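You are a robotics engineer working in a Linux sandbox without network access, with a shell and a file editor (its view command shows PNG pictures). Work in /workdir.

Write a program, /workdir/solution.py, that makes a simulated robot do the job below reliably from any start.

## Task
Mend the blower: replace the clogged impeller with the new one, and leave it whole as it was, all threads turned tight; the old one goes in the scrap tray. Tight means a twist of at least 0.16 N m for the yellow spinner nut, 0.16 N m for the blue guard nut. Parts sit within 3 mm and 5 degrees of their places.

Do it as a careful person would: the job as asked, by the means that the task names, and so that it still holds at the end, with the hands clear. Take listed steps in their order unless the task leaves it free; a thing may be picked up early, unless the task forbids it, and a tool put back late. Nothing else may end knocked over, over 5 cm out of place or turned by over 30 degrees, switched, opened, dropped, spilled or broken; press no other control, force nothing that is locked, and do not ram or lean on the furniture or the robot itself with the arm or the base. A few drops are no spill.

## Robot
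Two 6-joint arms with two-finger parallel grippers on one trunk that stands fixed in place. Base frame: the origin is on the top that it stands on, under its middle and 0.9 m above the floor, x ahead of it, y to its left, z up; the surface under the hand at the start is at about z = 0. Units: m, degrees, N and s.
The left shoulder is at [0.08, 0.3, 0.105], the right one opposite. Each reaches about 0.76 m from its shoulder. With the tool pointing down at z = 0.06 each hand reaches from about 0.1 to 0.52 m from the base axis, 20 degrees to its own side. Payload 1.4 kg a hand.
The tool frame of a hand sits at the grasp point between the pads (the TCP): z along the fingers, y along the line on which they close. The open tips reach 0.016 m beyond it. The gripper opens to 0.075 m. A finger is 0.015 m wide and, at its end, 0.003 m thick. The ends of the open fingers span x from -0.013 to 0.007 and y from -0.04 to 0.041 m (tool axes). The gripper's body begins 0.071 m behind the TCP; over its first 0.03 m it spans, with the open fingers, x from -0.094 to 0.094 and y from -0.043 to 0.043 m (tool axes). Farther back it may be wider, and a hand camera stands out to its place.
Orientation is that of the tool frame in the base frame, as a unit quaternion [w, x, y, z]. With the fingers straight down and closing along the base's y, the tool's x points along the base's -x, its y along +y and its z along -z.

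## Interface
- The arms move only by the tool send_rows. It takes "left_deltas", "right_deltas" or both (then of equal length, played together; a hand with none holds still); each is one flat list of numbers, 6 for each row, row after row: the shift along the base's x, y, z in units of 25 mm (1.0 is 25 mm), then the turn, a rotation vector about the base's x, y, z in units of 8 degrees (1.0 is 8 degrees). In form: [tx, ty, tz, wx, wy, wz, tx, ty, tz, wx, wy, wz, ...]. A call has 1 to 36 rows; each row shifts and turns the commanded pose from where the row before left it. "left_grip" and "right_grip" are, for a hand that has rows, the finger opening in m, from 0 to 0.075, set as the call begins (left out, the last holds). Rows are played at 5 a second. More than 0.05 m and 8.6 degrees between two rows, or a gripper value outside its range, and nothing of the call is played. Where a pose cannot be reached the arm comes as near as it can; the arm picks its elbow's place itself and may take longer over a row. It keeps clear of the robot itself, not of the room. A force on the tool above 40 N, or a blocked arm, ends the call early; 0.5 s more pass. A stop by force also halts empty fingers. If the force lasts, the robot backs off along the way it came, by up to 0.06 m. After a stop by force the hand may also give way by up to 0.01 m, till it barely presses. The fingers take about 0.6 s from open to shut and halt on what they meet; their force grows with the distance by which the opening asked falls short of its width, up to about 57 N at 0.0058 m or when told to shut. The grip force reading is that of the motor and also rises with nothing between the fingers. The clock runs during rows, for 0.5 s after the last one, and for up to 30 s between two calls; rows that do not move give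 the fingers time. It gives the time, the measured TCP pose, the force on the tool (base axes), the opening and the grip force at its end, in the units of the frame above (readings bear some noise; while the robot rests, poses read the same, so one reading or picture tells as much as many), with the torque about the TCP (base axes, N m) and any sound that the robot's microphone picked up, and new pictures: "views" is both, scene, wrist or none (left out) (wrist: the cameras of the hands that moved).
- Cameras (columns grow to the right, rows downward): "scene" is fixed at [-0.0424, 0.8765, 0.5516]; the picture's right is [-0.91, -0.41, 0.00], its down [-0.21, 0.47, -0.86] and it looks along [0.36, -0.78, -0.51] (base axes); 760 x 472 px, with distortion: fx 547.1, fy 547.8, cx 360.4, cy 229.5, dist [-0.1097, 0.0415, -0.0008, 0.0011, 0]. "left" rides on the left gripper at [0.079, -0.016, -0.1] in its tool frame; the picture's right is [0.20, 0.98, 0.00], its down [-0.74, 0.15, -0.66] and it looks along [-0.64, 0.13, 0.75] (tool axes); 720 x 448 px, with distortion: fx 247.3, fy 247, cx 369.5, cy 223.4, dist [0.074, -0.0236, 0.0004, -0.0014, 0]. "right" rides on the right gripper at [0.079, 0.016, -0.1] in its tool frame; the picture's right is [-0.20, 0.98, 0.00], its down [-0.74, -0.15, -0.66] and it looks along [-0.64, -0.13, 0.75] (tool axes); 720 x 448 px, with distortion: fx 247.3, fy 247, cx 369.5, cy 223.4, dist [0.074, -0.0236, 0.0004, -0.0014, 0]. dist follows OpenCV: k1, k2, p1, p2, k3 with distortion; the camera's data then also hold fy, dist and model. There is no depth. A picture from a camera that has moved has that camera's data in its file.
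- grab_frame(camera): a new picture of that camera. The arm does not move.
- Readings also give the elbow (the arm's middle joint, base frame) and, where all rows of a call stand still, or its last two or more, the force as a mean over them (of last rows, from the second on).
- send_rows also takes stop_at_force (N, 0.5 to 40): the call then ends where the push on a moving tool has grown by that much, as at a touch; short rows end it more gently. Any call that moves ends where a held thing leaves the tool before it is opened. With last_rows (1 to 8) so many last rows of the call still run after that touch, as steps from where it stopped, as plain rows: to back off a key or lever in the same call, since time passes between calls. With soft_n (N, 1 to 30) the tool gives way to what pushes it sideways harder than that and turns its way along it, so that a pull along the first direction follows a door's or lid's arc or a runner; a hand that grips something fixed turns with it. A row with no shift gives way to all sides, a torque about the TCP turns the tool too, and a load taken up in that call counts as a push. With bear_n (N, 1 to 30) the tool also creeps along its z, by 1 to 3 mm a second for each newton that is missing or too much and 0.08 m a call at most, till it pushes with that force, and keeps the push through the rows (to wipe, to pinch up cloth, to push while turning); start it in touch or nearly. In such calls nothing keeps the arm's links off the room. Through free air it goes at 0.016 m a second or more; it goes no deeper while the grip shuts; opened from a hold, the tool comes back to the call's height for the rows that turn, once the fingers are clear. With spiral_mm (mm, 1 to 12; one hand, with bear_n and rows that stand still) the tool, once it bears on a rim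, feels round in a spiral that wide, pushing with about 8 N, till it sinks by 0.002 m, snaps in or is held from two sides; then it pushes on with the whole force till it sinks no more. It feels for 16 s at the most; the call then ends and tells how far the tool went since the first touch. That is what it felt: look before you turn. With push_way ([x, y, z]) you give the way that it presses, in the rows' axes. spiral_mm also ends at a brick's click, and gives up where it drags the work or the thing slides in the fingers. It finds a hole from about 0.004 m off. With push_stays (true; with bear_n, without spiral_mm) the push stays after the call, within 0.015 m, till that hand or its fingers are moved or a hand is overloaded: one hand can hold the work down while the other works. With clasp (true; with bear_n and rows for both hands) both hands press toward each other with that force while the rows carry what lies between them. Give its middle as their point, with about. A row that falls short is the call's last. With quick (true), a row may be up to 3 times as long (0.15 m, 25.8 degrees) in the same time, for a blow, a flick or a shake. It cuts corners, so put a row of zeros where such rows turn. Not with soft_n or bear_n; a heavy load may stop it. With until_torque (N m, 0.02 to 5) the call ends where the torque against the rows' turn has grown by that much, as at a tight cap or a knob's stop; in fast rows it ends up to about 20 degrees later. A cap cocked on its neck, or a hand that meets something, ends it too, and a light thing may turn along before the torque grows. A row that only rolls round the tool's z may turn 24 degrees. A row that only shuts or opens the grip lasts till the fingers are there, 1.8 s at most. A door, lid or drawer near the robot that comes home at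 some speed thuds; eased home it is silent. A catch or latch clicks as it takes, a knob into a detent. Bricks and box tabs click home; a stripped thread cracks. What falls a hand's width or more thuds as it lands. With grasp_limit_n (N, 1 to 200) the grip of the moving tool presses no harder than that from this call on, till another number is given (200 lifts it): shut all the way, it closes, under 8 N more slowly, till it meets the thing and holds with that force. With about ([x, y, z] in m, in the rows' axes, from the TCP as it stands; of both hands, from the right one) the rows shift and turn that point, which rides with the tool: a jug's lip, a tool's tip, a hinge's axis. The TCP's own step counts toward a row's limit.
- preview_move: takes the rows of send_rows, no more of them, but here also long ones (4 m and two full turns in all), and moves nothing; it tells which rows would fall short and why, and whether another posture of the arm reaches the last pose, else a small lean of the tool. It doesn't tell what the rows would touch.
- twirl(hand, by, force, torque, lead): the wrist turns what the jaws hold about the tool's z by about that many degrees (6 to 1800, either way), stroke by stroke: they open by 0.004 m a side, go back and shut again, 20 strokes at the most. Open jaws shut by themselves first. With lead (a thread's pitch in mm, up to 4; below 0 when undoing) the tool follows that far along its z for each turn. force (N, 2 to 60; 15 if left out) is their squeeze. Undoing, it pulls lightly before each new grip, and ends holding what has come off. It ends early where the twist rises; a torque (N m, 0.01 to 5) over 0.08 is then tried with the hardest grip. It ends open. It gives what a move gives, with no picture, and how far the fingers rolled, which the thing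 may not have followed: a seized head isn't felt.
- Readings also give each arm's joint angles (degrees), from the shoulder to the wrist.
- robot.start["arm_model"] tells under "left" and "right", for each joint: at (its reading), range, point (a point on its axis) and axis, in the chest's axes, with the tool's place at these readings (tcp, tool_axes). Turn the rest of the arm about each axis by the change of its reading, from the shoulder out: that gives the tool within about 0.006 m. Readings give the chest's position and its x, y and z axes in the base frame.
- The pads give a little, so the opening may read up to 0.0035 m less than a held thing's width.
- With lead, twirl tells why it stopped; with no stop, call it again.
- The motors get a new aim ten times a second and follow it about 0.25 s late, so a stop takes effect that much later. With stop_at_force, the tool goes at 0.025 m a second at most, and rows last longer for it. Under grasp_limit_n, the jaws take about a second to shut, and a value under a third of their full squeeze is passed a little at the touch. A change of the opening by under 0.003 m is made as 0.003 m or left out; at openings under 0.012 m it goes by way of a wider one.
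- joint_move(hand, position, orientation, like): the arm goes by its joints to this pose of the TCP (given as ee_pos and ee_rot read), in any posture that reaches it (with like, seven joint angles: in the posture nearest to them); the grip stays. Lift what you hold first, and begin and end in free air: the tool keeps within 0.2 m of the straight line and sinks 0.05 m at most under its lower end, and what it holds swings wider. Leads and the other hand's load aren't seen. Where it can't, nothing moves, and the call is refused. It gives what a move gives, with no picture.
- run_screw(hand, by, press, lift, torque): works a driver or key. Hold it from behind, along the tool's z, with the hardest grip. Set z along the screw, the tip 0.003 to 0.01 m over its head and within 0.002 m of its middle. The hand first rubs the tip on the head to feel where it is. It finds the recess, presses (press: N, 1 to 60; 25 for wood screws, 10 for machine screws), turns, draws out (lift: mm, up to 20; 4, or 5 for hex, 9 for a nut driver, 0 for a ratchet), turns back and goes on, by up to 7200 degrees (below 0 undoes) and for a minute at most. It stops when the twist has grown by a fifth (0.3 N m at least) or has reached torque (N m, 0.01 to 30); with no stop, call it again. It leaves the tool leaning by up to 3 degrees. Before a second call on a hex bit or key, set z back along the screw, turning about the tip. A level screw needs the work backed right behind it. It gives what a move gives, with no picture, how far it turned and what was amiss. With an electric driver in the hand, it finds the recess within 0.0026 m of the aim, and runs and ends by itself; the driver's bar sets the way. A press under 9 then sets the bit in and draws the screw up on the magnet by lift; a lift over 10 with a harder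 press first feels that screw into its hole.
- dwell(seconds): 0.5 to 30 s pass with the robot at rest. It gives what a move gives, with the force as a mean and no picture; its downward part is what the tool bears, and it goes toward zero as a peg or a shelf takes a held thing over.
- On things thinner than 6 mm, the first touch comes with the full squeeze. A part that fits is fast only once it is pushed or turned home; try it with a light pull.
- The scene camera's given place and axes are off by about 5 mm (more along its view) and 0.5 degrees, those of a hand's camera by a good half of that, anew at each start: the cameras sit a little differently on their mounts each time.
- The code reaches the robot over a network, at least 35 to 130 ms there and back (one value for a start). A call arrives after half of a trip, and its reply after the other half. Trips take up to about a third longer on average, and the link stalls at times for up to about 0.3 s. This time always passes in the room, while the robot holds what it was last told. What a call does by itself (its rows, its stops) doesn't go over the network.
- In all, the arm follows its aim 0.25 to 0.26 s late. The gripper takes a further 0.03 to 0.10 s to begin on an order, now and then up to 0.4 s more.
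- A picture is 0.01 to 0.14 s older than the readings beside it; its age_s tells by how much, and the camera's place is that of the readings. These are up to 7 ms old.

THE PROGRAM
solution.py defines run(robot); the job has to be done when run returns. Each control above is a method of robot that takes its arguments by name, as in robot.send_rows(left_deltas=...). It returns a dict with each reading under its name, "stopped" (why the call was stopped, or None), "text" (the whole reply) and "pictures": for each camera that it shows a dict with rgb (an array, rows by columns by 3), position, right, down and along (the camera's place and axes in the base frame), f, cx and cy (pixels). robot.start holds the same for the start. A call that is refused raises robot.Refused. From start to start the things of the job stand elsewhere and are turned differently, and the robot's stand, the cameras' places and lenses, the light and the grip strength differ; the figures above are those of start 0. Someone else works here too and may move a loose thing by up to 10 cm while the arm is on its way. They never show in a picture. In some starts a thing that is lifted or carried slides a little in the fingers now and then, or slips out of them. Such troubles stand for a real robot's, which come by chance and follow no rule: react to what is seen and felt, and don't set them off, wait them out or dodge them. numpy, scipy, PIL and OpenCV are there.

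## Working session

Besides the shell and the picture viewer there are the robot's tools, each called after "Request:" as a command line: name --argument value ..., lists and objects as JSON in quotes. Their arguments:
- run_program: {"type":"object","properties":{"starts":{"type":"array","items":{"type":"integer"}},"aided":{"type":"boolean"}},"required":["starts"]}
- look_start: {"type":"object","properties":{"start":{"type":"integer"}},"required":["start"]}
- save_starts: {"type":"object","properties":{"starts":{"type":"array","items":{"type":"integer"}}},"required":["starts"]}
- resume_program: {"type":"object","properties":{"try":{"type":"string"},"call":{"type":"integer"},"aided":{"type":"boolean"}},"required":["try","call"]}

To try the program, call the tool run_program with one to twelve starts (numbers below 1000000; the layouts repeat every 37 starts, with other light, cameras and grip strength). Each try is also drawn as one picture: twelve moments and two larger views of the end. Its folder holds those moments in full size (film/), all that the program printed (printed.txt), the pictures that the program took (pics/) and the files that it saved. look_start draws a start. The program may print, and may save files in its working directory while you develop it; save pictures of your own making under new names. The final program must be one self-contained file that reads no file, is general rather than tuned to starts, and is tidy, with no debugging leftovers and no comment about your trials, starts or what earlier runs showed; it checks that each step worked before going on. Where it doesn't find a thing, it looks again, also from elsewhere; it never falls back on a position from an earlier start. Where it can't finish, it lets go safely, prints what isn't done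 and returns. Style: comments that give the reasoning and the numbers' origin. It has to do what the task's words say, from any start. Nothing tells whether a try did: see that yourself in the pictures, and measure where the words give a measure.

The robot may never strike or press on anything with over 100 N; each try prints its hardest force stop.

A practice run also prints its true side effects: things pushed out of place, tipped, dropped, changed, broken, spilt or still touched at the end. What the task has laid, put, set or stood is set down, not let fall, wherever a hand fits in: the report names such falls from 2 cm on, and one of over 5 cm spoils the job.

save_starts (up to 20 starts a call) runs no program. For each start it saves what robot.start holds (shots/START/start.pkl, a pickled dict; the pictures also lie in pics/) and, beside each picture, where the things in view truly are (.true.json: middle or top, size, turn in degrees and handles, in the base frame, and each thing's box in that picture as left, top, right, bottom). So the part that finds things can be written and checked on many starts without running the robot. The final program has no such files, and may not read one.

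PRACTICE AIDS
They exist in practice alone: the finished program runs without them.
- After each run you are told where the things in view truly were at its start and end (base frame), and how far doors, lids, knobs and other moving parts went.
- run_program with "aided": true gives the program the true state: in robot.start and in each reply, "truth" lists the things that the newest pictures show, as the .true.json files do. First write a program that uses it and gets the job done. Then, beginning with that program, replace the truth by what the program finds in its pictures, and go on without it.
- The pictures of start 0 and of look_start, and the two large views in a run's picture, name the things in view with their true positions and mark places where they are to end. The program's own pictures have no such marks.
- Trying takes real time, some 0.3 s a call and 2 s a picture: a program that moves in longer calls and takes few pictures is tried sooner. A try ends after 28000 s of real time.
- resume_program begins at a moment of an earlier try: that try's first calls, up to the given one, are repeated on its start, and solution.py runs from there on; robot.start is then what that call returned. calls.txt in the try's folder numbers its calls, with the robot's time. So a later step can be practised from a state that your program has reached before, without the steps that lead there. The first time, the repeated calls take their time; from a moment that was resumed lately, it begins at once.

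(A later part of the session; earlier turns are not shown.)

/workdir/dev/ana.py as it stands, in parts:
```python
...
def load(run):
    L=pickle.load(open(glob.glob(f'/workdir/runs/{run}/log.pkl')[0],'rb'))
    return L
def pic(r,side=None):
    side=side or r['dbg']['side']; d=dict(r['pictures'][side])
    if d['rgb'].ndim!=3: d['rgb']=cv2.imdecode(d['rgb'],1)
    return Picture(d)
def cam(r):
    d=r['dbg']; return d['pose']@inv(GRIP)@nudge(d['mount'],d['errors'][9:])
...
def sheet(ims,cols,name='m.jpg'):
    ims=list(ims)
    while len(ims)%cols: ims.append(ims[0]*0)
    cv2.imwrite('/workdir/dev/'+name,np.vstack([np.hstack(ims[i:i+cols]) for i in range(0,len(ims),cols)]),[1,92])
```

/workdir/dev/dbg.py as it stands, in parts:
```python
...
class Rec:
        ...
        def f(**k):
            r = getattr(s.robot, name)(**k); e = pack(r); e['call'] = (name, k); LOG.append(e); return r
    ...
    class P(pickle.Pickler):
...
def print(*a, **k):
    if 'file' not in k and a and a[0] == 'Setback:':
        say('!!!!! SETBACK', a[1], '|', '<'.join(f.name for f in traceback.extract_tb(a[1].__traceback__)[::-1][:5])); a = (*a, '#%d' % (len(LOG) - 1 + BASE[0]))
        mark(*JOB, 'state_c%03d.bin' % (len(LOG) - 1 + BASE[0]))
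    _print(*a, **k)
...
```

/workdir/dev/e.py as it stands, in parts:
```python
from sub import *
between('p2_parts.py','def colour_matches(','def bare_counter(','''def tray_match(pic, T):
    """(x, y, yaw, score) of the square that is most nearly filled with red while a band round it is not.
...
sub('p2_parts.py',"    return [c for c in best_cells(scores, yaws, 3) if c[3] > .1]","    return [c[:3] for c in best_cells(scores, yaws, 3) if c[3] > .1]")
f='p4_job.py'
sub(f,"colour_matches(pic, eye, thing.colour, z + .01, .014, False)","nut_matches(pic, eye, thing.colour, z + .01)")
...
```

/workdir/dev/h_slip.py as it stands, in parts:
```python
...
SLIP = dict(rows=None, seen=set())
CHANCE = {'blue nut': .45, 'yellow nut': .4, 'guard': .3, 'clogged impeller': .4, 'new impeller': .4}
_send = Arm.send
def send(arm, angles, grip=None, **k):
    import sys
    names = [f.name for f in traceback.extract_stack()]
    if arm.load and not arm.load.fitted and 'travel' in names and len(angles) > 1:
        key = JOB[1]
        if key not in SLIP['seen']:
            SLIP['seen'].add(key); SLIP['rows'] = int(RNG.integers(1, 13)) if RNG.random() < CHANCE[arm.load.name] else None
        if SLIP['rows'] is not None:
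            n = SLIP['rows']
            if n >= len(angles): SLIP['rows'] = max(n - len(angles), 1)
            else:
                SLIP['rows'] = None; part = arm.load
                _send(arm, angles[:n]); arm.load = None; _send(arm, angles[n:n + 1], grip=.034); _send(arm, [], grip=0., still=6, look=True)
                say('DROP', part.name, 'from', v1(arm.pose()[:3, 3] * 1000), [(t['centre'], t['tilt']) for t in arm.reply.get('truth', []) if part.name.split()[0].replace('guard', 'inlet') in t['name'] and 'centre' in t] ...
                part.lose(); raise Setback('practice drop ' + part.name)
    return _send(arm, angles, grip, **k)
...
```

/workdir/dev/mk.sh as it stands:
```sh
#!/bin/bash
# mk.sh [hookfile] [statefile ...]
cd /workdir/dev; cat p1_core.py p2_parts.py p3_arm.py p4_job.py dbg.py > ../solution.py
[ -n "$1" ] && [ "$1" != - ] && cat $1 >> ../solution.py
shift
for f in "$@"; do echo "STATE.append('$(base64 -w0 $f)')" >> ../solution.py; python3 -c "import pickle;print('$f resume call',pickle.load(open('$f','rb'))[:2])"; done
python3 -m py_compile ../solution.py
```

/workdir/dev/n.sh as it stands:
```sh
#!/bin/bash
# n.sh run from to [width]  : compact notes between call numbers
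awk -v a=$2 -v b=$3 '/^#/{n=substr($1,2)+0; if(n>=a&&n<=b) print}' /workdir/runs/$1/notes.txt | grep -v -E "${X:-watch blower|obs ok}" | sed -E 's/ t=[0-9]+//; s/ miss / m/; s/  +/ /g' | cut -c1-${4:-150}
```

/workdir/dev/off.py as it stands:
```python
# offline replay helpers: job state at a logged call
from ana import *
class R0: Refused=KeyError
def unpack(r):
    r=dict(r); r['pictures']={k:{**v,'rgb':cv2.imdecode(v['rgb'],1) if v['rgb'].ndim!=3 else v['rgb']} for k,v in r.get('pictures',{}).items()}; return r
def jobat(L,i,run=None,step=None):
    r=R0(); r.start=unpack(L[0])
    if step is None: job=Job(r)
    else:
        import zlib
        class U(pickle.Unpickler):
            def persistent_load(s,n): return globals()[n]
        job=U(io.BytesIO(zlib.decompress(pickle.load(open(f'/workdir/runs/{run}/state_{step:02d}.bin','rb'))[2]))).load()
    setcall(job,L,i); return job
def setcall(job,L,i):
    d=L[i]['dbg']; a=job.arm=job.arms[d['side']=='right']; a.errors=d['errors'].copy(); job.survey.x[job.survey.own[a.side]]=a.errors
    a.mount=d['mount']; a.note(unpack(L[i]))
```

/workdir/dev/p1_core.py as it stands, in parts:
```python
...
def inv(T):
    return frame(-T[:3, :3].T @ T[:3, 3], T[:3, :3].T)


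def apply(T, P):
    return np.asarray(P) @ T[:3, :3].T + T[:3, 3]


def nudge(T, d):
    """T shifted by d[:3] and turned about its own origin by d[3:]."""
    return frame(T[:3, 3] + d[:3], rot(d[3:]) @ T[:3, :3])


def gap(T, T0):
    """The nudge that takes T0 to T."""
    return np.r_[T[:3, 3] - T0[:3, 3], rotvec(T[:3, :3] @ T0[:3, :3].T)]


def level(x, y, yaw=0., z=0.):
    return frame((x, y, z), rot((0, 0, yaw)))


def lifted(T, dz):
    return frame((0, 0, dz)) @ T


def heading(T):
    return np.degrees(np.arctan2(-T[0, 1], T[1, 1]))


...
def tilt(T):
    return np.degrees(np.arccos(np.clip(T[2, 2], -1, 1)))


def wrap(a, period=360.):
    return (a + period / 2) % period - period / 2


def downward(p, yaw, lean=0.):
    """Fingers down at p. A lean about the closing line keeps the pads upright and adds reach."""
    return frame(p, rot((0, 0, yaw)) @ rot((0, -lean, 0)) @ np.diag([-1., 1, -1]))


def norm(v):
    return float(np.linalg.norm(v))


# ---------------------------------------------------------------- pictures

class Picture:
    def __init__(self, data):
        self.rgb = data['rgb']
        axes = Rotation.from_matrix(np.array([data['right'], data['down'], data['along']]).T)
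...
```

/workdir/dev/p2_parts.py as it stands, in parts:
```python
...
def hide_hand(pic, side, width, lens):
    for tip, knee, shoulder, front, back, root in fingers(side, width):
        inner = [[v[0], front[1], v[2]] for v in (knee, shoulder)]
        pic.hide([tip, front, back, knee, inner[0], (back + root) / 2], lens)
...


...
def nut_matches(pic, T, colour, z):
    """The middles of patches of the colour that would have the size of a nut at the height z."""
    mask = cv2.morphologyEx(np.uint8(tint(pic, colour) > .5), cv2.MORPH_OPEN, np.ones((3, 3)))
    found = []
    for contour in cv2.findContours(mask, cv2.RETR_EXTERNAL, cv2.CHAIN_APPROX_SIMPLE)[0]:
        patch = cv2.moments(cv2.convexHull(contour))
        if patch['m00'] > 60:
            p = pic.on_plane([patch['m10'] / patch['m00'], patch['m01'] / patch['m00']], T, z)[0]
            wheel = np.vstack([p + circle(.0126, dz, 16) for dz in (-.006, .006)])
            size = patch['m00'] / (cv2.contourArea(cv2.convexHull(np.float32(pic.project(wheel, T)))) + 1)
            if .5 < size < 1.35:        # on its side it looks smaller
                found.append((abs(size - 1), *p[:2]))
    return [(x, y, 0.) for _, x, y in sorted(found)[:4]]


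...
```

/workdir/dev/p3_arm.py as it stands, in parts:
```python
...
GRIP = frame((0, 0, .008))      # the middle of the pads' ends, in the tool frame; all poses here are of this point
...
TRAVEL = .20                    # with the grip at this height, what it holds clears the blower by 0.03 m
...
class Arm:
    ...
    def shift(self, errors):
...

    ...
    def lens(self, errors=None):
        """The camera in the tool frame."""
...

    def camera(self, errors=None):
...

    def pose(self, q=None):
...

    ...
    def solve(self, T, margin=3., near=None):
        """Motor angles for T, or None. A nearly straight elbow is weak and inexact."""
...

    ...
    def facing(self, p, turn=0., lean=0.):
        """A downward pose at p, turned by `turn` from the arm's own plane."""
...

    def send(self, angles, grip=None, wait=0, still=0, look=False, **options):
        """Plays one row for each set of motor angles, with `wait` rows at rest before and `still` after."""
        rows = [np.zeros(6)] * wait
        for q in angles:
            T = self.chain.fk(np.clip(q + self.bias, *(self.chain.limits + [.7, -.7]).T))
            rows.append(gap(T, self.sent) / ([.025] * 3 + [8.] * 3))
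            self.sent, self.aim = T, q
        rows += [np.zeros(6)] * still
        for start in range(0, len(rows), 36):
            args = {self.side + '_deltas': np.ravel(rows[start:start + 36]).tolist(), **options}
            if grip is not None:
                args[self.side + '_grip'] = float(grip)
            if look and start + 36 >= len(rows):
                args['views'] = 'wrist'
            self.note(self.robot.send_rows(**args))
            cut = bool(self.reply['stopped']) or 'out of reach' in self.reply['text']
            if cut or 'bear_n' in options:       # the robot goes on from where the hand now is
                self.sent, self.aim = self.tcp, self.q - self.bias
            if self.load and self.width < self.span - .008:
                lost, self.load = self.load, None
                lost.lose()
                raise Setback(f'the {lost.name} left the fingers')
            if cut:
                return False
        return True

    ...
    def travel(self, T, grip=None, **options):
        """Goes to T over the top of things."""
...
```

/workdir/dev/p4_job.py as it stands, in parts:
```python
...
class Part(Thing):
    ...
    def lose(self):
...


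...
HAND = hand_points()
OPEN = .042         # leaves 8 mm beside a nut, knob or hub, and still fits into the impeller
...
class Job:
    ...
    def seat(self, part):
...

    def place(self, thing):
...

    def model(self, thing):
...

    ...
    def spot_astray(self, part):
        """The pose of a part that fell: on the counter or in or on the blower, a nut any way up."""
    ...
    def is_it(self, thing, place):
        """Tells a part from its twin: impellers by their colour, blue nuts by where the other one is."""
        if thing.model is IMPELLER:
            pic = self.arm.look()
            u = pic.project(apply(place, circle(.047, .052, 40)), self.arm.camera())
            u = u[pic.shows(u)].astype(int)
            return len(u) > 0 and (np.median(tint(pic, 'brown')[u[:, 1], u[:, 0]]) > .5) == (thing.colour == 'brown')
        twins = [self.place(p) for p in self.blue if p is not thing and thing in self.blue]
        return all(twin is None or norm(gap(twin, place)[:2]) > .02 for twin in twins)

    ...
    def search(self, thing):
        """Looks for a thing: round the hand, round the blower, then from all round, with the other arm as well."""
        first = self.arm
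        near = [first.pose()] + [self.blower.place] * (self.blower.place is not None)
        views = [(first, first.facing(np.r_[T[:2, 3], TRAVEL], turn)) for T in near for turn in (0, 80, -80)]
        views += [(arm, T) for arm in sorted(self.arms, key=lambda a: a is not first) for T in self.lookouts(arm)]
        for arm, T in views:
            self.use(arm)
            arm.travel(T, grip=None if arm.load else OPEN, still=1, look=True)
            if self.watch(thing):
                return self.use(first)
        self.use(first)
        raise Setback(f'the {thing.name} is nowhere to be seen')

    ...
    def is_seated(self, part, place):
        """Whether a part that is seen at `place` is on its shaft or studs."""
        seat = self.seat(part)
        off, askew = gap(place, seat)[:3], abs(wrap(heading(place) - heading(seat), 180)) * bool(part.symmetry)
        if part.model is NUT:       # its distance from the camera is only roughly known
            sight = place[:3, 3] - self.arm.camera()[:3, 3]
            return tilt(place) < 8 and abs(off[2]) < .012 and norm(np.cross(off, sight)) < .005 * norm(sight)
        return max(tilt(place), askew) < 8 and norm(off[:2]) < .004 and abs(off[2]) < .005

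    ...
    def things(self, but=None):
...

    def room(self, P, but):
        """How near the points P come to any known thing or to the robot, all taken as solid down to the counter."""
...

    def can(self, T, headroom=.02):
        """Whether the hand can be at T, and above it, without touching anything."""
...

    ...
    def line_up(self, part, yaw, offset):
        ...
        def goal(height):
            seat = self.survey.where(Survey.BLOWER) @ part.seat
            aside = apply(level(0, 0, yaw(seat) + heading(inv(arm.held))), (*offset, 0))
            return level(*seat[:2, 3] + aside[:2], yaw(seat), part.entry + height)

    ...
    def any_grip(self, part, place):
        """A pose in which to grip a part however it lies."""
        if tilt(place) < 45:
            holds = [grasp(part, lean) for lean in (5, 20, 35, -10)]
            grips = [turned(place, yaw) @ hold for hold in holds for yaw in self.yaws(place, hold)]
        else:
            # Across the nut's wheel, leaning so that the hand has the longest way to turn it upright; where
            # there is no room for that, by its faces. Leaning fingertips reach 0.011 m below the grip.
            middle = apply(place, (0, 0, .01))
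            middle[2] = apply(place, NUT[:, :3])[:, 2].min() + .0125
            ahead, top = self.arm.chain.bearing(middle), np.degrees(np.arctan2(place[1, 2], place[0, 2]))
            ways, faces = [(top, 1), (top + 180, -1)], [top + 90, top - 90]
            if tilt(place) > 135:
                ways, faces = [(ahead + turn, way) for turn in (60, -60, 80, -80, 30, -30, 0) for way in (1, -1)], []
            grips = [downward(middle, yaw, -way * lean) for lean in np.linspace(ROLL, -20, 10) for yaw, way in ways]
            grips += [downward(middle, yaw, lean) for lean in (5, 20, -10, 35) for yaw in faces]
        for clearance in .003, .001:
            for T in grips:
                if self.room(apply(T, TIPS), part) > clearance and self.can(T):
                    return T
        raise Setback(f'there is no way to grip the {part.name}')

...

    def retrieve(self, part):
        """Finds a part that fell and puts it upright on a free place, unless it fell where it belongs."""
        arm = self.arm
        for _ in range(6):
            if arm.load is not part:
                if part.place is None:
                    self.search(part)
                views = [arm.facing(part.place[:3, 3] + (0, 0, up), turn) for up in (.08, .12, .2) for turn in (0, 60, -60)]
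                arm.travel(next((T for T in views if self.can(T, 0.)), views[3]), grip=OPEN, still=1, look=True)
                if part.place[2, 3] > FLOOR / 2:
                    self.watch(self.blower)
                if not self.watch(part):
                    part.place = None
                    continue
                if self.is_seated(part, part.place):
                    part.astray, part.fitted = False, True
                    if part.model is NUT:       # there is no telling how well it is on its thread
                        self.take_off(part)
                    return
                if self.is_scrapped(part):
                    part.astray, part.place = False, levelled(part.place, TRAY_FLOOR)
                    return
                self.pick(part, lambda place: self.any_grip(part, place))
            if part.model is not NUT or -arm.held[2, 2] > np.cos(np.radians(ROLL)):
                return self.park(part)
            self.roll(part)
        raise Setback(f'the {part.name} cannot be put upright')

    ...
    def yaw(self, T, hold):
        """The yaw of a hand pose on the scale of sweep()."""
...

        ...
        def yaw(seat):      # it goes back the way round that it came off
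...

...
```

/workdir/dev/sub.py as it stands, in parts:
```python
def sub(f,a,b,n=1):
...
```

```bash
cd /workdir/dev; f() { X='watch|obs ok|settle|stroke' ./n.sh $1 $2 $3 170 | grep -E "${4:-astray|held|pick<|put_down<|DROP|SETBACK|=====|travel}" | grep -v let_go | sed -E 's/ m\[[^]]*\]//; s/to seat \[[^]]*\]//; s/share//; s/chi 0//; s/F \[.*Mz [-0-9.]*//' | cut -c1-135; }; f 018_start11 116 150; echo; f 018_start19 68 82;  f 018_start19 143 151 .
```

```text
#116 travel<free_spot r [395.1 -152.7 201.7] y22 l21  w0.0 P 
#116 DROP blue nut from [395.1 -152.7 201.7] [([0.218, 0.025, 0.008], 0), ([0.399, -0.129, 0.129], 180)]
#116 !!!!! SETBACK practice drop blue nut | send<swing<travel<free_spot<park
#119 travel<search r [395.2 -153.7 201.4] y23 l18  w41.9 P 
#119 astray blue nut [399.9 -128.1 136.0 180.0 -0.0] est-truth [0.9 0.9 -1.0] yaw -0/101 tilt 180
#120 travel<retrieve r [400.0 -128.7 216.4] y27 l23  w41.9 P 
#120 astray blue nut [399.6 -129.1 136.0 180.0 -4.0] est-truth [0.6 -0.1 -1.0] yaw -4/101 tilt 180
#121 travel<approach r [401.5 -128.1 192.4] y86 l38  w41.9 P 
#121 astray blue nut [398.1 -127.3 136.0 180.0 12.0] est-truth [-0.9 1.7 -1.0] yaw 12/101 tilt 180
#122 travel<approach r [400.8 -126.4 153.6] y87 l38  w41.9 P 
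#122 astray blue nut [398.1 -125.8 136.0 180.0 4.0] est-truth [-0.9 3.2 -1.0] yaw 4/101 tilt 180
#126 pick<retrieve r [398.2 -125.9 133.1] y87 l38  w23.8 
#128 held  0.54 n 31  [0.1 0.4 -0.4 0.0 0.6 -0.0]  tilt 179.8 est-truth [-0.5 3.8 -1.3] yaw 4/102 tilt 180
#129 travel<free_spot r [397.4 -125.3 201.5] y87 l38  w23.8 
#130 travel<free_spot r [82.6 -593.2 200.6] y-31 l23  w23.6 P 
#131 put_down<roll r [82.0 -593.3 26.8] y-26 l32  w23.6 
#144 travel<retrieve r [83.1 -594.6 200.5] y-31 l22  w42.1 
#145 travel<retrieve r [81.0 -593.9 199.9] y-86 l15  w42.1 
#146 travel<retrieve r [80.5 -593.5 99.9] y-86 l0  w42.1 P 
#146 astray blue nut [88.1 -597.8 13.0 90.0 152.0] est-truth [-2.0 -3.0 1.0] yaw 152/62 tilt 90
#147 travel<approach r [82.3 -593.3 198.6] y-86 l15  w42.1 
#148 travel<approach r [79.6 -593.4 200.1] y-28 l38  w42.1 
#149 travel<approach r [77.8 -593.5 74.4] y-28 l38  w42.1 P 
#149 astray blue nut [93.6 -598.4 13.0 90.0 158.0] est-truth [3.2 -4.4 1.0] yaw 158/62 tilt 90
#150 travel<approach r [82.4 -593.8 35.0] y-22 l38  w42.1 P 
#150 astray blue nut None 

#68 travel<free_spot r [189.3 27.2 199.8] y70 l20  w0.0 P 
#68 DROP blue nut from [189.3 27.2 199.8] [([0.105, -0.19, 0.012], 90), ([0.224, -0.174, 0.129], 0)]
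#68 !!!!! SETBACK practice drop blue nut | send<swing<travel<free_spot<park
#71 travel<search r [189.2 28.9 199.6] y69 l15  w42.6 P 
#71 astray blue nut None 
#72 travel<search r [189.4 27.7 198.8] y148 l12  w42.6 P 
#72 astray blue nut None 
#73 travel<search r [190.2 27.6 199.9] y-11 l12  w42.6 P 
#73 astray blue nut [114.3 -188.4 13.0 90.0 152.0] est-truth [2.2 5.4 1.0] yaw 152/58 tilt 90
#74 travel<retrieve r [115.5 -187.2 212.3] y64 l35  w42.6 P 
#74 astray blue nut None 
#75 travel<search r [114.6 -185.1 199.3] y65 l30  w42.6 P 
#75 astray blue nut None 
#76 travel<search r [115.0 -186.2 199.8] y139 l35  w42.6 P 
#76 astray blue nut [117.1 -198.5 13.0 90.0 150.0] est-truth [5.2 -4.5 1.0] yaw 150/58 tilt 90
#77 travel<retrieve r [117.4 -197.9 212.3] y62 l37  w42.6 P 
#77 astray blue nut None 
#78 travel<search r [116.3 -196.1 199.6] y62 l33  w42.6 P 
#78 astray blue nut None 
#79 travel<search r [117.2 -196.4 199.1] y134 l37  w42.6 P 
#79 astray blue nut [119.5 -203.2 13.0 90.0 148.0] est-truth [7.7 -9.0 1.0] yaw 148/58 tilt 90
#80 travel<retrieve r [119.8 -202.4 212.1] y60 l37  w42.6 P 
#80 astray blue nut None 
#81 travel<search r [118.9 -201.8 199.9] y60 l35  w42.6 P 
#81 astray blue nut None 
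#82 travel<search r [119.3 -200.9 199.8] y132 l40  w42.6 P 
#82 astray blue nut [293.1 -0.5 13.0 90.0 -12.0] est-truth [77.0 171.8 -116.0] yaw -12/-87 tilt 0
#143 travel<retrieve r [112.3 -199.1 213.4] y64 l38  w42.6 P 
#143 astray blue nut None 
#143 !!!!! SETBACK the blue nut cannot be put upright | retrieve<attempt
#144 back_off<<module> r [112.9 -199.7 213.2] y63 l38  w42.6 
#145 back_off<<module> r [114.0 -200.4 214.3] y64 l38  w42.6 
#146 travel<search r [113.3 -201.7 201.2] y63 l35  w42.6 P 
#146 astray blue nut None 
#147 travel<search r [113.1 -200.8 202.1] y134 l40  w42.6 P 
#147 astray blue nut None 
#148 travel<search r [109.0 -202.9 198.2] y-1 l42  w42.6 P right hand out of reach, approached as far as the arm c
#148 !!!!! SETBACK the way was blocked | travel<search<retrieve<attempt
#149 back_off<<module> r [104.0 -196.5 200.1] y-2 l42  w42.6 
#150 back_off<<module> r [94.4 -190.4 202.1] y14 l46  w42.6 
#150 !!!!! SETBACK a place is out of reach | eased<raised<travel<search<retrieve
#151 back_off<give_up r [94.9 -190.8 201.7] y14 l46  w42.6 
#151 !!!!! SETBACK a place is out of reach | eased<raised<back_off<give_up
#151 !!!!! SETBACK a place is out of reach | eased<raised<travel<rest<<lambda>
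#151 ===== end
```

```bash
cd /workdir/dev; cat > t8.py <<'E'
from off import *
ims=[]
for run,ids in (('018_start11',(146,149,150)),('018_start19',(73,74,76,82,143,68))):
    L=load(run)
    for i in ids:
        r=L[i]; p=pic(r); hide_hand(p,r['dbg']['side'],r[r['dbg']['side']+'_gripper_width'],nudge(r['dbg']['mount'],r['dbg']['errors'][9:]))
        im=p.rgb[...,::-1].copy(); cv2.drawContours(im,cv2.findContours(p.clear,cv2.RETR_LIST,cv2.CHAIN_APPROX_NONE)[0],-1,(0,255,0),1)
        ims.append(cv2.resize(im,None,fx=.7,fy=.7))
        if i==150:
            print(nut_matches(p,cam(r),'blue',.01))
sheet(ims,3)
E
python3 t8.py
```

```text
[]
```

View /workdir/dev/m.jpg

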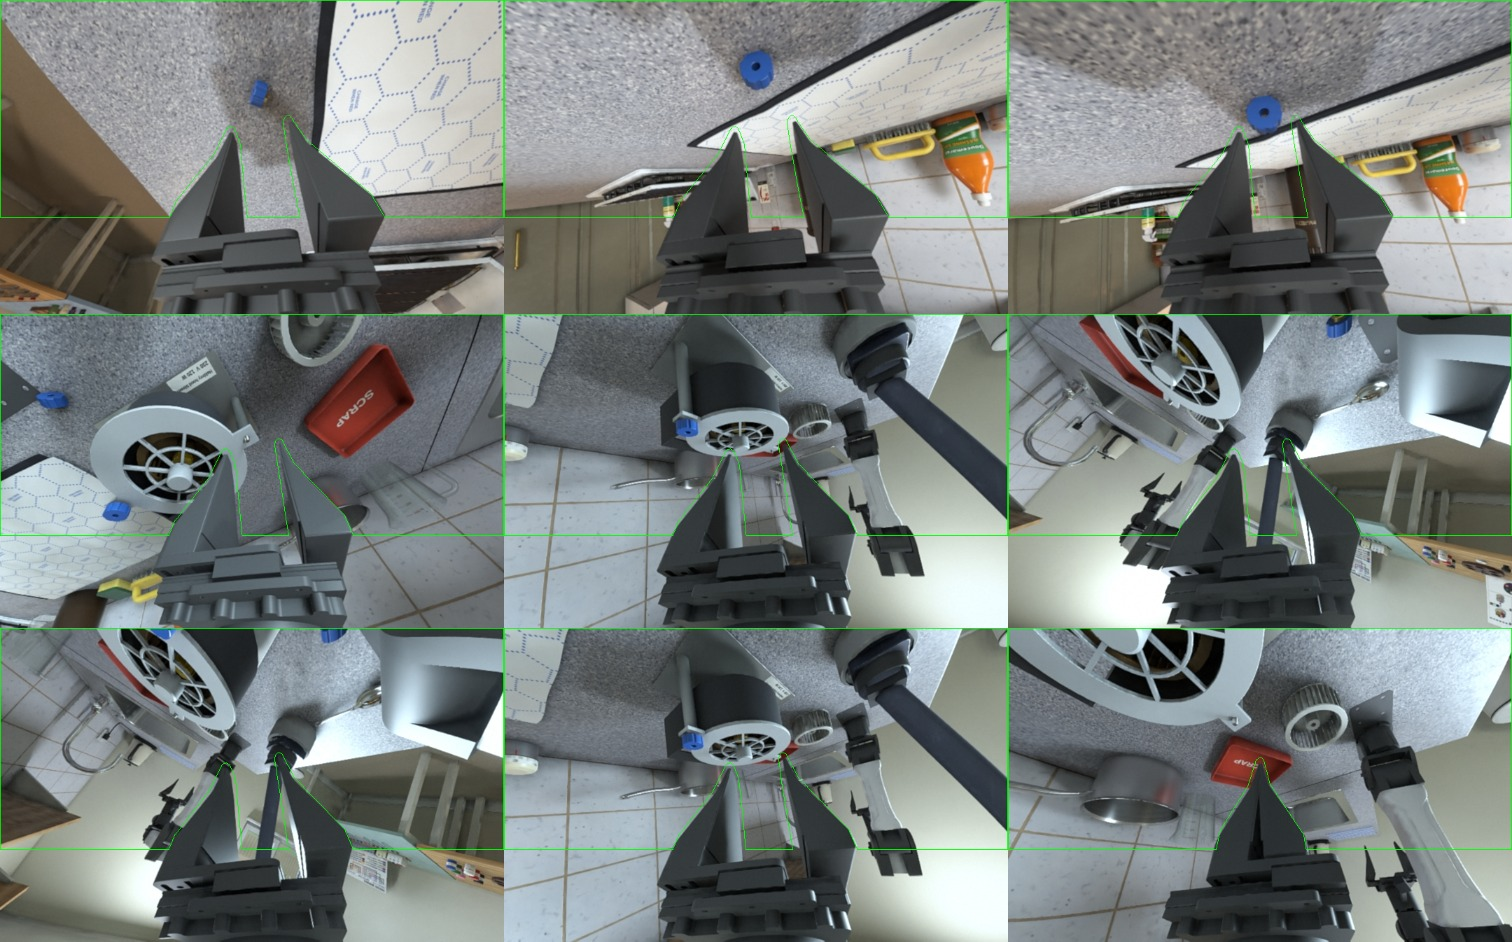

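```bash
cd /workdir/dev; cat >> n.sh <<'E'
E
cat > f.sh <<'E'
#!/bin/bash
# f.sh run from to [keep-regex]
X='watch|obs ok|settle|stroke' ./n.sh $1 $2 $3 230 | grep -E "${4:-astray|held|pick<|put_down<|DROP|SETBACK|=====}" | grep -v let_go | sed -E 's/ m\[[^]]*\]//; s/to seat \[[^]]*\]//; s/share//; s/chi 0//; s/F \[.*Mz [-0-9.]*//; s/est-truth/e/' | cut -c1-${W:-135}
E
chmod +x f.sh; ./f.sh 018_start14 61 125; ./f.sh 018_start14 96 99 .; ./f.sh 018_start14 333 360; echo;  ./f.sh 018_start25 204 240;  ./f.sh 018_start25 216 220 .; ./f.sh 018_start25 516 560
```

```text
#61 DROP blue nut from [139.3 153.7 200.0] [([0.158, 0.157, 0.133], 90), ([0.316, 0.08, 0.129], 0)]
#61 !!!!! SETBACK practice drop blue nut | send<line<travel<free_spot<park
#64 astray blue nut [154.1 155.2 133.0 90.0 2.0] e [4.1 -1.6 0.0] yaw 2/-91 tilt 90
#65 astray blue nut [154.4 157.6 133.0 90.0 0.0] e [4.4 0.6 0.0] yaw -0/-91 tilt 90
#66 astray blue nut [154.5 156.5 133.0 90.0 0.0] e [4.5 -0.5 0.0] yaw -0/-91 tilt 90
#67 astray blue nut [152.9 156.3 133.0 90.0 -2.0] e [2.9 -1.0 0.0] yaw -2/-91 tilt 90
#71 pick<retrieve l [162.7 155.7 132.4] y-2 l7  w23.0 
#73 held  0.63 n 34  [-1.0 -0.4 2.0 0.1 -1.2 0.3]  tilt 88.7 e [4.9 -1.6 -1.3] yaw -2/-92 tilt 90
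#76 put_down<roll l [331.6 278.1 24.7] y-44 l38  w23.0 
#92 astray blue nut [322.0 289.5 0.0 0.0 0.0] e [-3.0 0.5 0.0] yaw 6/-112 tilt 0
#93 astray blue nut [322.0 290.2 0.0 0.0 0.0] e [-3.0 1.2 0.0] yaw 16/-112 tilt 0
#94 astray blue nut [320.6 288.9 -0.0 0.0 0.0] e [-4.4 -0.1 -0.0] yaw 12/-112 tilt 0
#97 pick<retrieve l [320.4 288.9 13.4] y-2 l5  w23.4 
#98 held  0.79 n 23  [-1.9 -0.5 2.8 -0.2 0.7 0.1]  tilt 0.7 e [-2.7 -0.0 -3.0] yaw 12/-112 tilt 0
#99 travel<free_spot l [319.8 288.0 183.8] y-2 l12  w0.0 stopped in row 6 (left hand): the held thing left the tool; the commanded pose
#99 !!!!! SETBACK the blue nut left the fingers | send<send<line<travel<free_spot
#102 astray blue nut [334.8 45.5 101.0 180.0 4.0] e [18.8 -34.5 -36.0] yaw 4/-23 tilt 0
#103 astray blue nut [499.2 260.3 16.0 180.0 -8.0] e [4.2 2.3 0.0] yaw -8/-83 tilt 180
#106 astray blue nut [494.5 257.9 16.0 180.0 4.0] e [-0.5 -0.1 0.0] yaw 4/-83 tilt 180
#107 astray blue nut [493.6 254.8 16.0 180.0 -16.0] e [-1.4 -3.2 0.0] yaw -16/-83 tilt 180
#112 pick<retrieve l [494.0 255.0 11.6] y54 l38  w24.6 
#113 held  0.58 n 33  [-1.2 -0.1 1.8 -0.0 1.2 0.0]  tilt 178.7 e [-0.1 -0.9 -0.7] yaw -16/-84 tilt 180
#116 put_down<roll l [323.8 278.1 27.0] y-45 l32  w24.6 
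#97 pick<retrieve l [320.4 288.9 13.4] y-2 l5  w23.4 
#98 lift<pick l [320.0 288.6 38.0] y-2 l5  w23.4 P 
#98 held  0.79 n 23  [-1.9 -0.5 2.8 -0.2 0.7 0.1]  tilt 0.7 e [-2.7 -0.0 -3.0] yaw 12/-112 tilt 0
#99 travel<free_spot l [319.8 288.0 183.8] y-2 l12  w0.0 stopped in row 6 (left hand): the held thing left the tool; the commanded pose
#99 !!!!! SETBACK the blue nut left the fingers | send<send<line<travel<free_spot
#333 DROP clogged impeller from [303.0 170.0 204.6] [([0.283, 0.154, 0.142], 0)]
#333 !!!!! SETBACK practice drop clogged impeller | send<swing<travel<scrap_old<attempt
#336 astray clogged impeller [285.5 154.8 114.1 0.4 -63.1] e [2.5 0.6 -1.9] yaw 0/-5 tilt 0
#337 astray clogged impeller [286.2 154.6 114.5 0.2 -82.7] e [3.3 0.5 -1.5] yaw -0/-5 tilt 0
#338 astray clogged impeller [286.8 155.2 114.4 0.2 -79.2] e [3.9 1.1 -1.6] yaw 0/-5 tilt 0
#339 astray clogged impeller [286.3 154.4 113.8 0.4 -109.9] e [3.2 0.2 -2.2] yaw -1/-5 tilt 0
#341 pick<retrieve l [285.7 153.4 142.9] y-33 l20  w22.1 
#347 held  0.75 n 52  [-0.4 -0.4 -0.1 -0.1 0.2 0.1]  tilt 0.7 e [2.0 -0.5 -1.4] yaw -1/-5 tilt 0
#350 held  0.67 n 46  [-0.3 0.1 0.1 -0.0 -0.2 0.0]  tilt 0.0 e [-2.9 -2.7 0.7] yaw 83/80 tilt 2
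#351 put_down<park l [294.9 601.8 39.3] y52 l20  w22.1 

#204 DROP clogged impeller from [260.8 122.8 201.6] [([0.239, 0.11, 0.075], 0)]
#204 !!!!! SETBACK practice drop clogged impeller | send<swing<travel<scrap_old<attempt
#207 astray clogged impeller [239.7 109.1 48.2 0.2 70.8] e [0.8 -0.8 -0.8] yaw 0/-93 tilt 0
#209 astray clogged impeller [239.5 108.8 48.5 0.2 70.1] e [0.5 -1.1 -0.5] yaw -0/-93 tilt 0
#215 pick<take l [239.6 107.2 79.0] y-47 l20  w23.0 
#220 lift<pick l [240.0 108.9 128.0] y-47 l20  w0.0 stopped in row 3 (left hand): the held thing left the tool; the commanded pose is n
#220 !!!!! SETBACK the clogged impeller left the fingers | send<send<line<lift<pick
#223 astray clogged impeller [239.5 108.6 48.5 0.2 45.3] e [1.6 -1.3 -0.5] yaw -0/-93 tilt 0
#224 astray clogged impeller [238.7 108.3 48.5 0.1 3.7] e [0.8 -1.7 -0.5] yaw -0/-93 tilt 0
#229 pick<take l [239.4 106.3 78.9] y-47 l20  w23.0 
#235 held  0.88 n 60  [-1.4 -0.2 0.9 0.0 0.1 0.0]  tilt 0.1 e [0.7 -2.6 -0.4] yaw -47/-93 tilt 0
#238 held  0.76 n 52  [0.2 0.0 -0.2 0.1 0.1 -0.0]  tilt 0.6 e [0.6 0.1 -1.9] yaw 19/-27 tilt 1
#239 put_down<scrap_old l [397.8 419.9 44.8] y19 l19  w23.0 
#216 lift<pick l [239.6 107.6 88.3] y-47 l20  w23.0 
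#217 lift<pick l [240.2 107.9 98.6] y-47 l20  w23.0 
#218 lift<pick l [240.2 108.2 107.8] y-47 l20  w23.0 
#219 lift<pick l [240.0 108.7 117.7] y-47 l20  w23.0 
#220 lift<pick l [240.0 108.9 128.0] y-47 l20  w0.0 stopped in row 3 (left hand): the held thing left the tool; the commanded pose is n
#220 !!!!! SETBACK the clogged impeller left the fingers | send<send<line<lift<pick
#516 DROP blue nut from [396.3 187.4 181.9] [([0.245, 0.209, 0.129], 0), ([0.395, 0.189, 0.008], 0)]
#516 !!!!! SETBACK practice drop blue nut | send<line<travel<line_up<start_thread
#519 astray blue nut [394.8 187.7 0.0 0.0 0.0] e [-0.2 -1.3 0.0] yaw 6/-128 tilt 0
#520 astray blue nut [392.9 188.6 0.0 0.0 0.0] e [-2.1 -0.4 0.0] yaw 6/-128 tilt 0
#523 astray blue nut [393.8 189.5 0.0 0.0 0.0] e [-1.2 0.5 0.0] yaw 2/-128 tilt 0
#524 astray blue nut [393.3 189.2 0.0 0.0 0.0] e [-1.7 0.2 0.0] yaw 8/-128 tilt 0
#527 pick<retrieve l [392.8 189.4 13.5] y-38 l5  w24.9 
#528 held  0.70 n 21  [-1.7 -0.3 1.7 -0.1 0.6 0.1]  tilt 0.5 e [-1.1 -1.2 -1.5] yaw 8/-128 tilt 0
#531 held  0.70 n 21  [-0.3 0.0 0.4 0.0 0.1 -0.0]  tilt 0.1 e [-0.2 -0.6 -2.2] yaw 16/-119 tilt 1
#532 put_down<park l [349.6 245.4 28.6] y-31 l5  w24.9 
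#551 pick<take l [351.9 243.2 12.0] y-31 l20  w24.6 
#552 held  0.79 n 23  [-1.0 -0.0 0.3 -0.0 0.2 0.0]  tilt 0.2 e [2.6 -2.0 -2.2] yaw -31/-118 tilt 0
#556 held  0.72 n 21  [0.3 -0.1 -0.5 0.0 0.0 -0.0]  tilt 2.8 e [1.3 -2.6 -0.6] yaw 20/-68 tilt 3
#558 held  0.69 n 20  [0.0 0.0 0.1 -0.0 0.1 0.0]  tilt 0.5 e [0.7 -2.8 -0.9] yaw 20/-68 tilt 0
```

```bash
cd /workdir/dev; python3 - <<'E'
from sub import *
f='p4_job.py'
sub('p2_parts.py',"if .5 < size < 1.35:        # on its side it looks smaller","if .45 < size < 1.9:        # on its side it may look smaller or larger")
sub('p1_core.py','''def norm(v):
    return float(np.linalg.norm(v))
''','''def norm(v):
    return float(np.linalg.norm(v))


def aside(p, q, eye):
    """How far p lies from the line of sight to q."""
    sight = q - eye[:3, 3]
    return norm(np.cross(p - q, sight)) / norm(sight)
''')
sub(f,'''        return all(twin is None or norm(gap(twin, place)[:2]) > .02 for twin in twins)''',
'''        middle = apply(place, (0, 0, .01))
        return all(twin is None or aside(apply(twin, (0, 0, .01)), middle, self.arm.camera()) > .02 for twin in twins)''')
sub(f,'''            sight = place[:3, 3] - self.arm.camera()[:3, 3]
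            return tilt(place) < 8 and abs(off[2]) < .012 and norm(np.cross(off, sight)) < .005 * norm(sight)
''','''            return tilt(place) < 8 and abs(off[2]) < .012 and aside(seat[:3, 3], place[:3, 3], self.arm.camera()) < .005
''')
sub(f,'''            aside = apply(level(0, 0, yaw(seat) + heading(inv(arm.held))), (*offset, 0))
            return level(*seat[:2, 3] + aside[:2], yaw(seat), part.entry + height)''','''            shift = apply(level(0, 0, yaw(seat) + heading(inv(arm.held))), (*offset, 0))
            return level(*seat[:2, 3] + shift[:2], yaw(seat), part.entry + height)''')
sub(f,'''        views = [(first, first.facing(np.r_[T[:2, 3], TRAVEL], turn)) for T in near for turn in (0, 80, -80)]
''','''        views = [(first, first.facing(first.over(T), turn)) for T in near for turn in (0, 80, -80)]
''')
sub('p3_arm.py','''    def send(self, angles''','''    def over(self, place):
        """The point at travel height that is nearest to `place` and easy to reach."""
        out = place[:2, 3] - self.foot
        return np.r_[self.foot + out * np.clip(norm(out), .2, .42) / norm(out), TRAVEL]

    def send(self, angles''')
sub(f,'''                views = [arm.facing(part.place[:3, 3] + (0, 0, up), turn) for up in (.08, .12, .2) for turn in (0, 60, -60)]
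                arm.travel(next((T for T in views if self.can(T, 0.)), views[3]), grip=OPEN, still=1, look=True)
''','''                arm.travel(self.close_view(part.place), grip=OPEN, still=1, look=True)
''')
sub(f,'''    def retrieve(self, part):''','''    def close_view(self, place):
        """A pose from which `place` is seen from near by, well inside the picture."""
        arm = self.arm
        for height in .08, .12, TRAVEL:
            for turn in 0, 60, -60, 90, -90:
                T = arm.facing(np.r_[arm.over(place)[:2], min(place[2, 3] + height, TRAVEL + .02)], turn)
                x, y, z = apply(inv(T @ inv(GRIP) @ arm.lens()), place[:3, 3])
                if abs(x) < z and -.7 * z < y < .1 * z and self.can(T, 0.):       # lower down come the fingers
                    return T
        return arm.pose(arm.aim)

    def retrieve(self, part):''')
sub('h_slip.py',"[(t['centre'], t['tilt']) for t in","[(t['centre'], t.get('tilt')) for t in")
sub('h_slip.py',"'blue nut': .45, 'yellow nut': .4,","'blue nut': .5, 'yellow nut': .6,")
E
python3 nd2.py | cut -c1-200; cat > t8.py <<'E'
from off import *
L=load('018_start19'); job=jobat(L,73,'018_start19',2); a=job.arm; a.aim=a.q; nut=job.blue[0]; nut.lose(); nut.place=job.spot_astray(nut); print(nut.place[:3,3])
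T=job.close_view(nut.place); print(T[:3,3],heading(T),tilt(T))
try: print(job.any_grip(nut,nut.place))
except Setback as e: print(e)
setcall(job,L,82); print(job.spot_astray(nut))
for p in ((.2,-.3),(.3,-.5),(.5,-.1),(.55,-.3),(.0,-.5),(.1,-.05),(.33,-.03)):
    T=job.close_view(level(*p)); print(p,T[:3,3],round(heading(T)),round(180-tilt(T)))
L=load('018_start11'); job=jobat(L,150,'018_start11',3); nut=job.blue[1]; nut.lose(); P=job.spot_astray(nut); print(P[:3,3],tilt(P),P[:3,2])
E
python3 t8.py
```

```text
('b', 0, False, False) 26 none 1 ok 23 mean [-1.52  1.22  0.    0.    0.  ] sd [2.67 2.52 0.   0.   0.  ] [('14_t7', 188, 29, None), ('14_t7', 214, 25, 90), ('14_10', 434, 15, 0)]
('b', 0, True, False) 26 none 0 ok 26 mean [ 5.92 -1.85 -7.    0.    0.  ] sd [1.9  2.31 0.   0.   0.  ] []
('b', 30, True, False) 5 none 0 ok 5 mean [2.68 3.41 0.36 1.   0.  ] sd [1.35 0.18 0.   0.   0.  ] []
('b', 30, True, True) 5 none 0 ok 5 mean [2.66 3.44 0.36 1.   0.  ] sd [1.17 0.31 0.   0.   0.  ] []
('b', 90, False, False) 37 none 0 ok 35 mean [-1.29 -0.87  1.    2.63  0.  ] sd [1.63 2.19 0.   2.07 0.  ] [('16_17', 190, 19, 180), ('16_17', 198, 16, 180)]
('b', 90, False, True) 37 none 0 ok 32 mean [-1.49 -1.18  1.    2.72  0.  ] sd [1.75 2.17 0.   2.2  0.  ] [('16_13', 117, 29, 176), ('16_17', 93, 19, 177), ('16_17', 96, 20, 180), ('16_17', 99, 18, 17
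('b', 180, False, False) 5 none 0 ok 5 mean [-1.84 -1.51  0.    0.    0.  ] sd [2.24 1.45 0.   0.   0.  ] []
('b', 180, False, True) 5 none 0 ok 5 mean [-2.27 -1.64  0.    0.    0.  ] sd [1.89 1.4  0.   0.   0.  ] []
('b', 180, True, False) 24 none 0 ok 24 mean [ 3.54  2.85 -1.    0.75  0.  ] sd [2.67 2.03 0.   0.43 0.  ] []
('b', 180, True, True) 24 none 0 ok 24 mean [ 3.44  2.86 -1.    0.75  0.  ] sd [2.64 2.05 0.   0.43 0.  ] []
('y', 0, False, False) 22 none 0 ok 19 mean [-2.56  1.99  0.    0.    0.  ] sd [1.41 2.66 0.   0.   0.  ] [('14_10', 176, 19, 0), ('14_10', 251, 18, 0), ('14_10', 252, 15, 0)]
time 0.7358959361358925
[ 0.11 -0.19  0.01]
[ 0.15 -0.12  0.13] 124.09603757939735 180.0
[[ 0.75 -0.47  0.46  0.11]
 [-0.4  -0.88 -0.25 -0.18]
 [ 0.52  0.   -0.85  0.01]
 [ 0.    0.    0.    1.  ]]
None
(0.2, -0.3) [ 0.26 -0.3   0.08] 0 0
(0.3, -0.5) [ 0.3  -0.5   0.08] -40 0
(0.5, -0.1) [ 0.44 -0.13  0.08] 24 2
(0.55, -0.3) [ 0.48 -0.3   0.08] 0 2
(0.0, -0.5) [ 0.   -0.5   0.08] -107 0
(0.1, -0.05) [ 0.1  -0.05  0.2 ] 81 15
(0.33, -0.03) [ 0.33 -0.03  0.08] 45 0
[ 0.1  -0.6   0.01] 90.0 [-0.93  0.37  0.  ]
```

```bash
cd /workdir/dev; cat > h_one.py <<'E'

FIRST = []
def hook(job, i):
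    FIRST.append(i); return len(FIRST) > 1
E
./mk.sh h_one.py ../runs/018_start19/state_c068.bin
```

```text
../runs/018_start19/state_c068.bin resume call (2, 68)
```

Request:
resume_program --try "018_start19" --call 68 --aided true

```text
start 19: the program ran to its end; ended at 266 s after 24 calls; force stops 0; side effects: none; picture: runs/019_start19/film.png
truly, at the start (base frame, m): spare hood blower middle [0.229, -0.076, 0.064], turned -87.0 degrees; new impeller middle [0.157, 0.163, 0.026], turned 87.0 degrees; grey inlet guard middle [0.219, -0.077, 0.128], turned -87.0 degrees; yellow spinner nut middle [0.219, -0.077, 0.093], turned -87.0 degrees; blue guard nut middle [0.214, 0.021, 0.129], turned -87.0 degrees; blue guard nut middle [0.224, -0.175, 0.129], turned -87.0 degrees; clogged impeller middle [0.219, -0.077, 0.075], turned -87.0 degrees; scrap tray top [0.341, 0.228, 0.004], turned -62.0 degrees; scrap tray middle [0.341, 0.228, 0.015], turned -62.0 degrees; measuring jug middle [0.6, 0.31, 0.073], turned 110.0 degrees; washing-up liquid middle [0.63, -0.39, 0.113], turned -80.0 degrees; dial middle [0.65, -0.3, 0.048], turned to 0.0 degrees (shut 0.0, open 355.0); kitchen timer middle [0.65, -0.3, 0.017], turned -90.0 degrees; new grease filter middle [0.34, -0.543, 0.004], its own corners [[0.162, -0.283, 0.005], [0.162, -0.805, 0.005], [0.519, -0.805, 0.005], [0.519, -0.282, 0.005]], 100% lying open; saucepan middle [0.585, 0.03, 0.067], turned -90.0 degrees; new carbon filter middle [0.328, -0.555, 0.002], its own corners [[0.149, -0.295, 0.002], [0.15, -0.817, 0.002], [0.507, -0.817, 0.002], [0.508, -0.294, 0.002]], 100% lying open
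truly, at the end (base frame, m): spare hood blower middle [0.229, -0.076, 0.064], turned -87.0 degrees; new impeller middle [0.157, 0.163, 0.026], turned 87.0 degrees; grey inlet guard middle [0.219, -0.077, 0.128], turned -87.0 degrees; yellow spinner nut middle [0.219, -0.077, 0.093], turned -87.0 degrees; blue guard nut middle [0.105, -0.19, 0.012], turned 58.0 degrees; blue guard nut middle [0.224, -0.174, 0.129], turned -87.0 degrees; clogged impeller middle [0.219, -0.077, 0.075], turned -87.0 degrees; scrap tray top [0.341, 0.228, 0.004], turned -62.0 degrees; new carbon filter middle [0.328, -0.555, 0.002], its own corners [[0.149, -0.295, 0.002], [0.15, -0.817, 0.002], [0.507, -0.817, 0.002], [0.508, -0.294, 0.002]], 100% lying open; new grease filter middle [0.34, -0.543, 0.004], its own corners [[0.162, -0.283, 0.005], [0.162, -0.805, 0.005], [0.519, -0.805, 0.005], [0.519, -0.282, 0.005]], 100% lying open
truly, parts that move: dial turns from 0 (shut) to 355 (open) degrees: 0 at the start, 0 to 0 on the way, 0 at the end
Setback: there is no way to grip the blue nut #73
Setback: there is no way to grip the blue nut #76
Setback: there is no way to grip the blue nut #79
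Setback: there is no way to grip the blue nut #82
Setback: there is no way to grip the blue nut #85
Setback: there is no way to grip the blue nut #88
NOT DONE take off the first guard nut
ended at step 2 266.1
```

```bash
cd /workdir/dev; W=170 ./f.sh 019_start19 68 110 . | grep -v lower
```

```text
#68 ===== 2 take off the first guard nut
#69 travel<search r [189.0 28.5 200.2] y69 l15  w42.6 P 
#69 astray blue nut None 
#70 travel<search r [188.3 28.0 199.4] y148 l12  w42.6 P 
#70 astray blue nut None 
#71 travel<search r [190.4 27.4 199.9] y-11 l13  w42.6 P 
#71 astray blue nut [112.9 -190.1 13.0 90.0 146.0] e [1.3 4.4 1.0] yaw 146/58 tilt 90
#72 travel<retrieve r [147.7 -118.5 199.5] y123 l18  w42.6 
#73 travel<retrieve r [144.7 -118.8 133.0] y125 l0  w42.6 P 
#73 astray blue nut [111.9 -192.3 13.0 90.0 146.0] e [0.3 2.2 1.0] yaw 146/58 tilt 90
#73 !!!!! SETBACK there is no way to grip the blue nut | any_grip<<lambda><approach<pick<retrieve
#74 back_off<<module> r [145.9 -119.2 132.9] y125 l0  w42.6 
#75 back_off<<module> r [146.7 -119.0 199.3] y123 l18  w42.6 
#76 travel<retrieve r [144.9 -119.9 131.4] y125 l0  w42.6 P 
#76 astray blue nut [112.1 -192.2 13.0 90.0 146.0] e [0.5 2.3 1.0] yaw 146/58 tilt 90
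#76 !!!!! SETBACK there is no way to grip the blue nut | any_grip<<lambda><approach<pick<retrieve
#77 back_off<<module> r [145.9 -120.3 131.5] y125 l0  w42.6 
#78 back_off<<module> r [146.8 -119.3 198.5] y123 l18  w42.6 
#79 travel<retrieve r [146.0 -119.6 133.1] y125 l0  w42.6 P 
#79 astray blue nut [112.3 -191.7 13.0 90.0 150.0] e [0.4 2.3 1.0] yaw 150/58 tilt 90
#79 !!!!! SETBACK there is no way to grip the blue nut | any_grip<<lambda><approach<pick<retrieve
#80 back_off<<module> r [147.3 -120.0 133.0] y125 l0  w42.6 
#81 back_off<<module> r [148.7 -120.5 197.5] y124 l18  w42.6 
#82 travel<retrieve r [145.0 -120.1 131.4] y124 l0  w42.6 P 
#82 astray blue nut [111.9 -192.1 13.0 90.0 146.0] e [0.2 2.3 1.0] yaw 146/58 tilt 90
#82 !!!!! SETBACK there is no way to grip the blue nut | any_grip<<lambda><approach<pick<retrieve
#83 back_off<<module> r [146.3 -120.4 131.5] y125 l0  w42.6 
#84 back_off<<module> r [149.4 -120.3 198.4] y123 l18  w42.6 
#85 travel<retrieve r [144.5 -118.6 132.5] y125 l0  w42.6 P 
#85 astray blue nut [112.5 -191.4 13.0 90.0 150.0] e [0.5 2.6 1.0] yaw 150/58 tilt 90
#85 !!!!! SETBACK there is no way to grip the blue nut | any_grip<<lambda><approach<pick<retrieve
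#86 back_off<<module> r [145.5 -119.3 132.7] y125 l0  w42.6 
#87 back_off<<module> r [146.6 -119.0 198.4] y123 l18  w42.6 
#88 travel<retrieve r [144.5 -119.0 131.5] y124 l0  w42.6 P 
#88 astray blue nut [112.2 -191.9 13.0 90.0 148.0] e [0.4 2.3 1.0] yaw 148/58 tilt 90
#88 !!!!! SETBACK there is no way to grip the blue nut | any_grip<<lambda><approach<pick<retrieve
#89 back_off<give_up r [145.3 -119.5 131.5] y125 l0  w42.6 
#90 back_off<give_up r [146.1 -119.1 197.4] y123 l18  w42.6 
#91 travel<rest r [143.4 -543.2 199.7] y-70 l15  w42.6 
#92 travel<rest r [127.7 -549.8 198.6] y-75 l15  w42.6 
#92 ===== end
```

```bash
cd /workdir/dev; cat > t8.py <<'E'
from off import *
L=load('019_start19'); L0=load('018_start19'); L[0]=L0[0]
job=jobat(L,5,'018_start19',2); a=job.arm; a.aim=a.q; nut=job.blue[0]; nut.lose(); P=nut.place=job.spot_astray(nut); print(nut.place[:3,3])
top=np.degrees(np.arctan2(P[1,2],P[0,2])); m=apply(P,(0,0,.01)); m[2]=.0125
for yaw in top,top+180,top+90,top-90:
  for lean in (-30,-15,0,15,25,38):
    T=downward(m,yaw,lean); H=apply(T,HAND)
    if a.solve(T,4.) is None: continue
    tops=np.vstack([apply(job.place(t),t.model[:,:3]) for t in job.things(nut)])
    print(round(wrap(yaw)),lean,a.solve(lifted(T,.02)) is not None,'room %.0f'%(job.room(H,nut)*1000),'things %.0f'%(1000*np.hypot(cdist(H[:,:2],tops[:,:2]),(H[:,2:]-tops[:,2]).clip(0)).min()),'foot %.0f'%(1000*cdist(H[H[:,2]<.2,:2],[a.foot]).min()),'trunk %.0f'%(1000*cdist(H[:,:2],[(0,0)]).min()),a.solve(T,4.).round())
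E
python3 t8.py; ls ../runs/018_start19/film | head -3
```

```text
[ 0.11 -0.19  0.01]
146 -30 True room 9 things 26 foot 73 trunk 83 [112.   1. 141.  60. 105. -30.]
146 -15 True room 9 things 24 foot 73 trunk 95 [104. -15. 146.  57.  99. -40.]
146 0 True room 9 things 19 foot 73 trunk 109 [ 92. -30. 150.  56.  89. -53.]
146 15 True room 9 things 19 foot 73 trunk 131 [ 73. -38. 152.  58.  74. -72.]
146 25 True room 9 things 19 foot 74 trunk 148 [ 57. -38. 153.  61.  64. -89.]
146 38 True room 9 things 19 foot 73 trunk 173 [  37.  -29.  152.   67.   53. -113.]
-34 -30 True room 9 things 19 foot 73 trunk 152 [ 16. -13. 153.  57.  66.  47.]
-34 -15 True room 9 things 19 foot 73 trunk 125 [ 30. -29. 154.  59.  75.  64.]
-34 0 True room 9 things 19 foot 74 trunk 104 [ 51. -37. 153.  61.  89.  86.]
-34 15 True room 9 things 26 foot 73 trunk 90 [ 75. -34. 151.  65. 103. 110.]
56 -30 True room 0 things 0 foot 71 trunk 145 [ 64.  11. 131.  65.  84.   8.]
56 -15 True room 0 things 0 foot 42 trunk 145 [ 66.  -5. 139.  58.  86.  10.]
56 0 True room 1 things 1 foot 19 trunk 145 [ 69. -23. 147.  53.  89.  13.]
56 15 True room 1 things 1 foot 3 trunk 148 [ 74. -43. 154.  51.  93.  18.]
56 25 True room 0 things 20 foot 1 trunk 152 [ 81. -56. 158.  52.  99.  24.]
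56 38 True room 1 things 47 foot 2 trunk 162 [100. -72. 163.  57. 114.  38.]
00_0s.png
01_33s.png
02_54s.png
```

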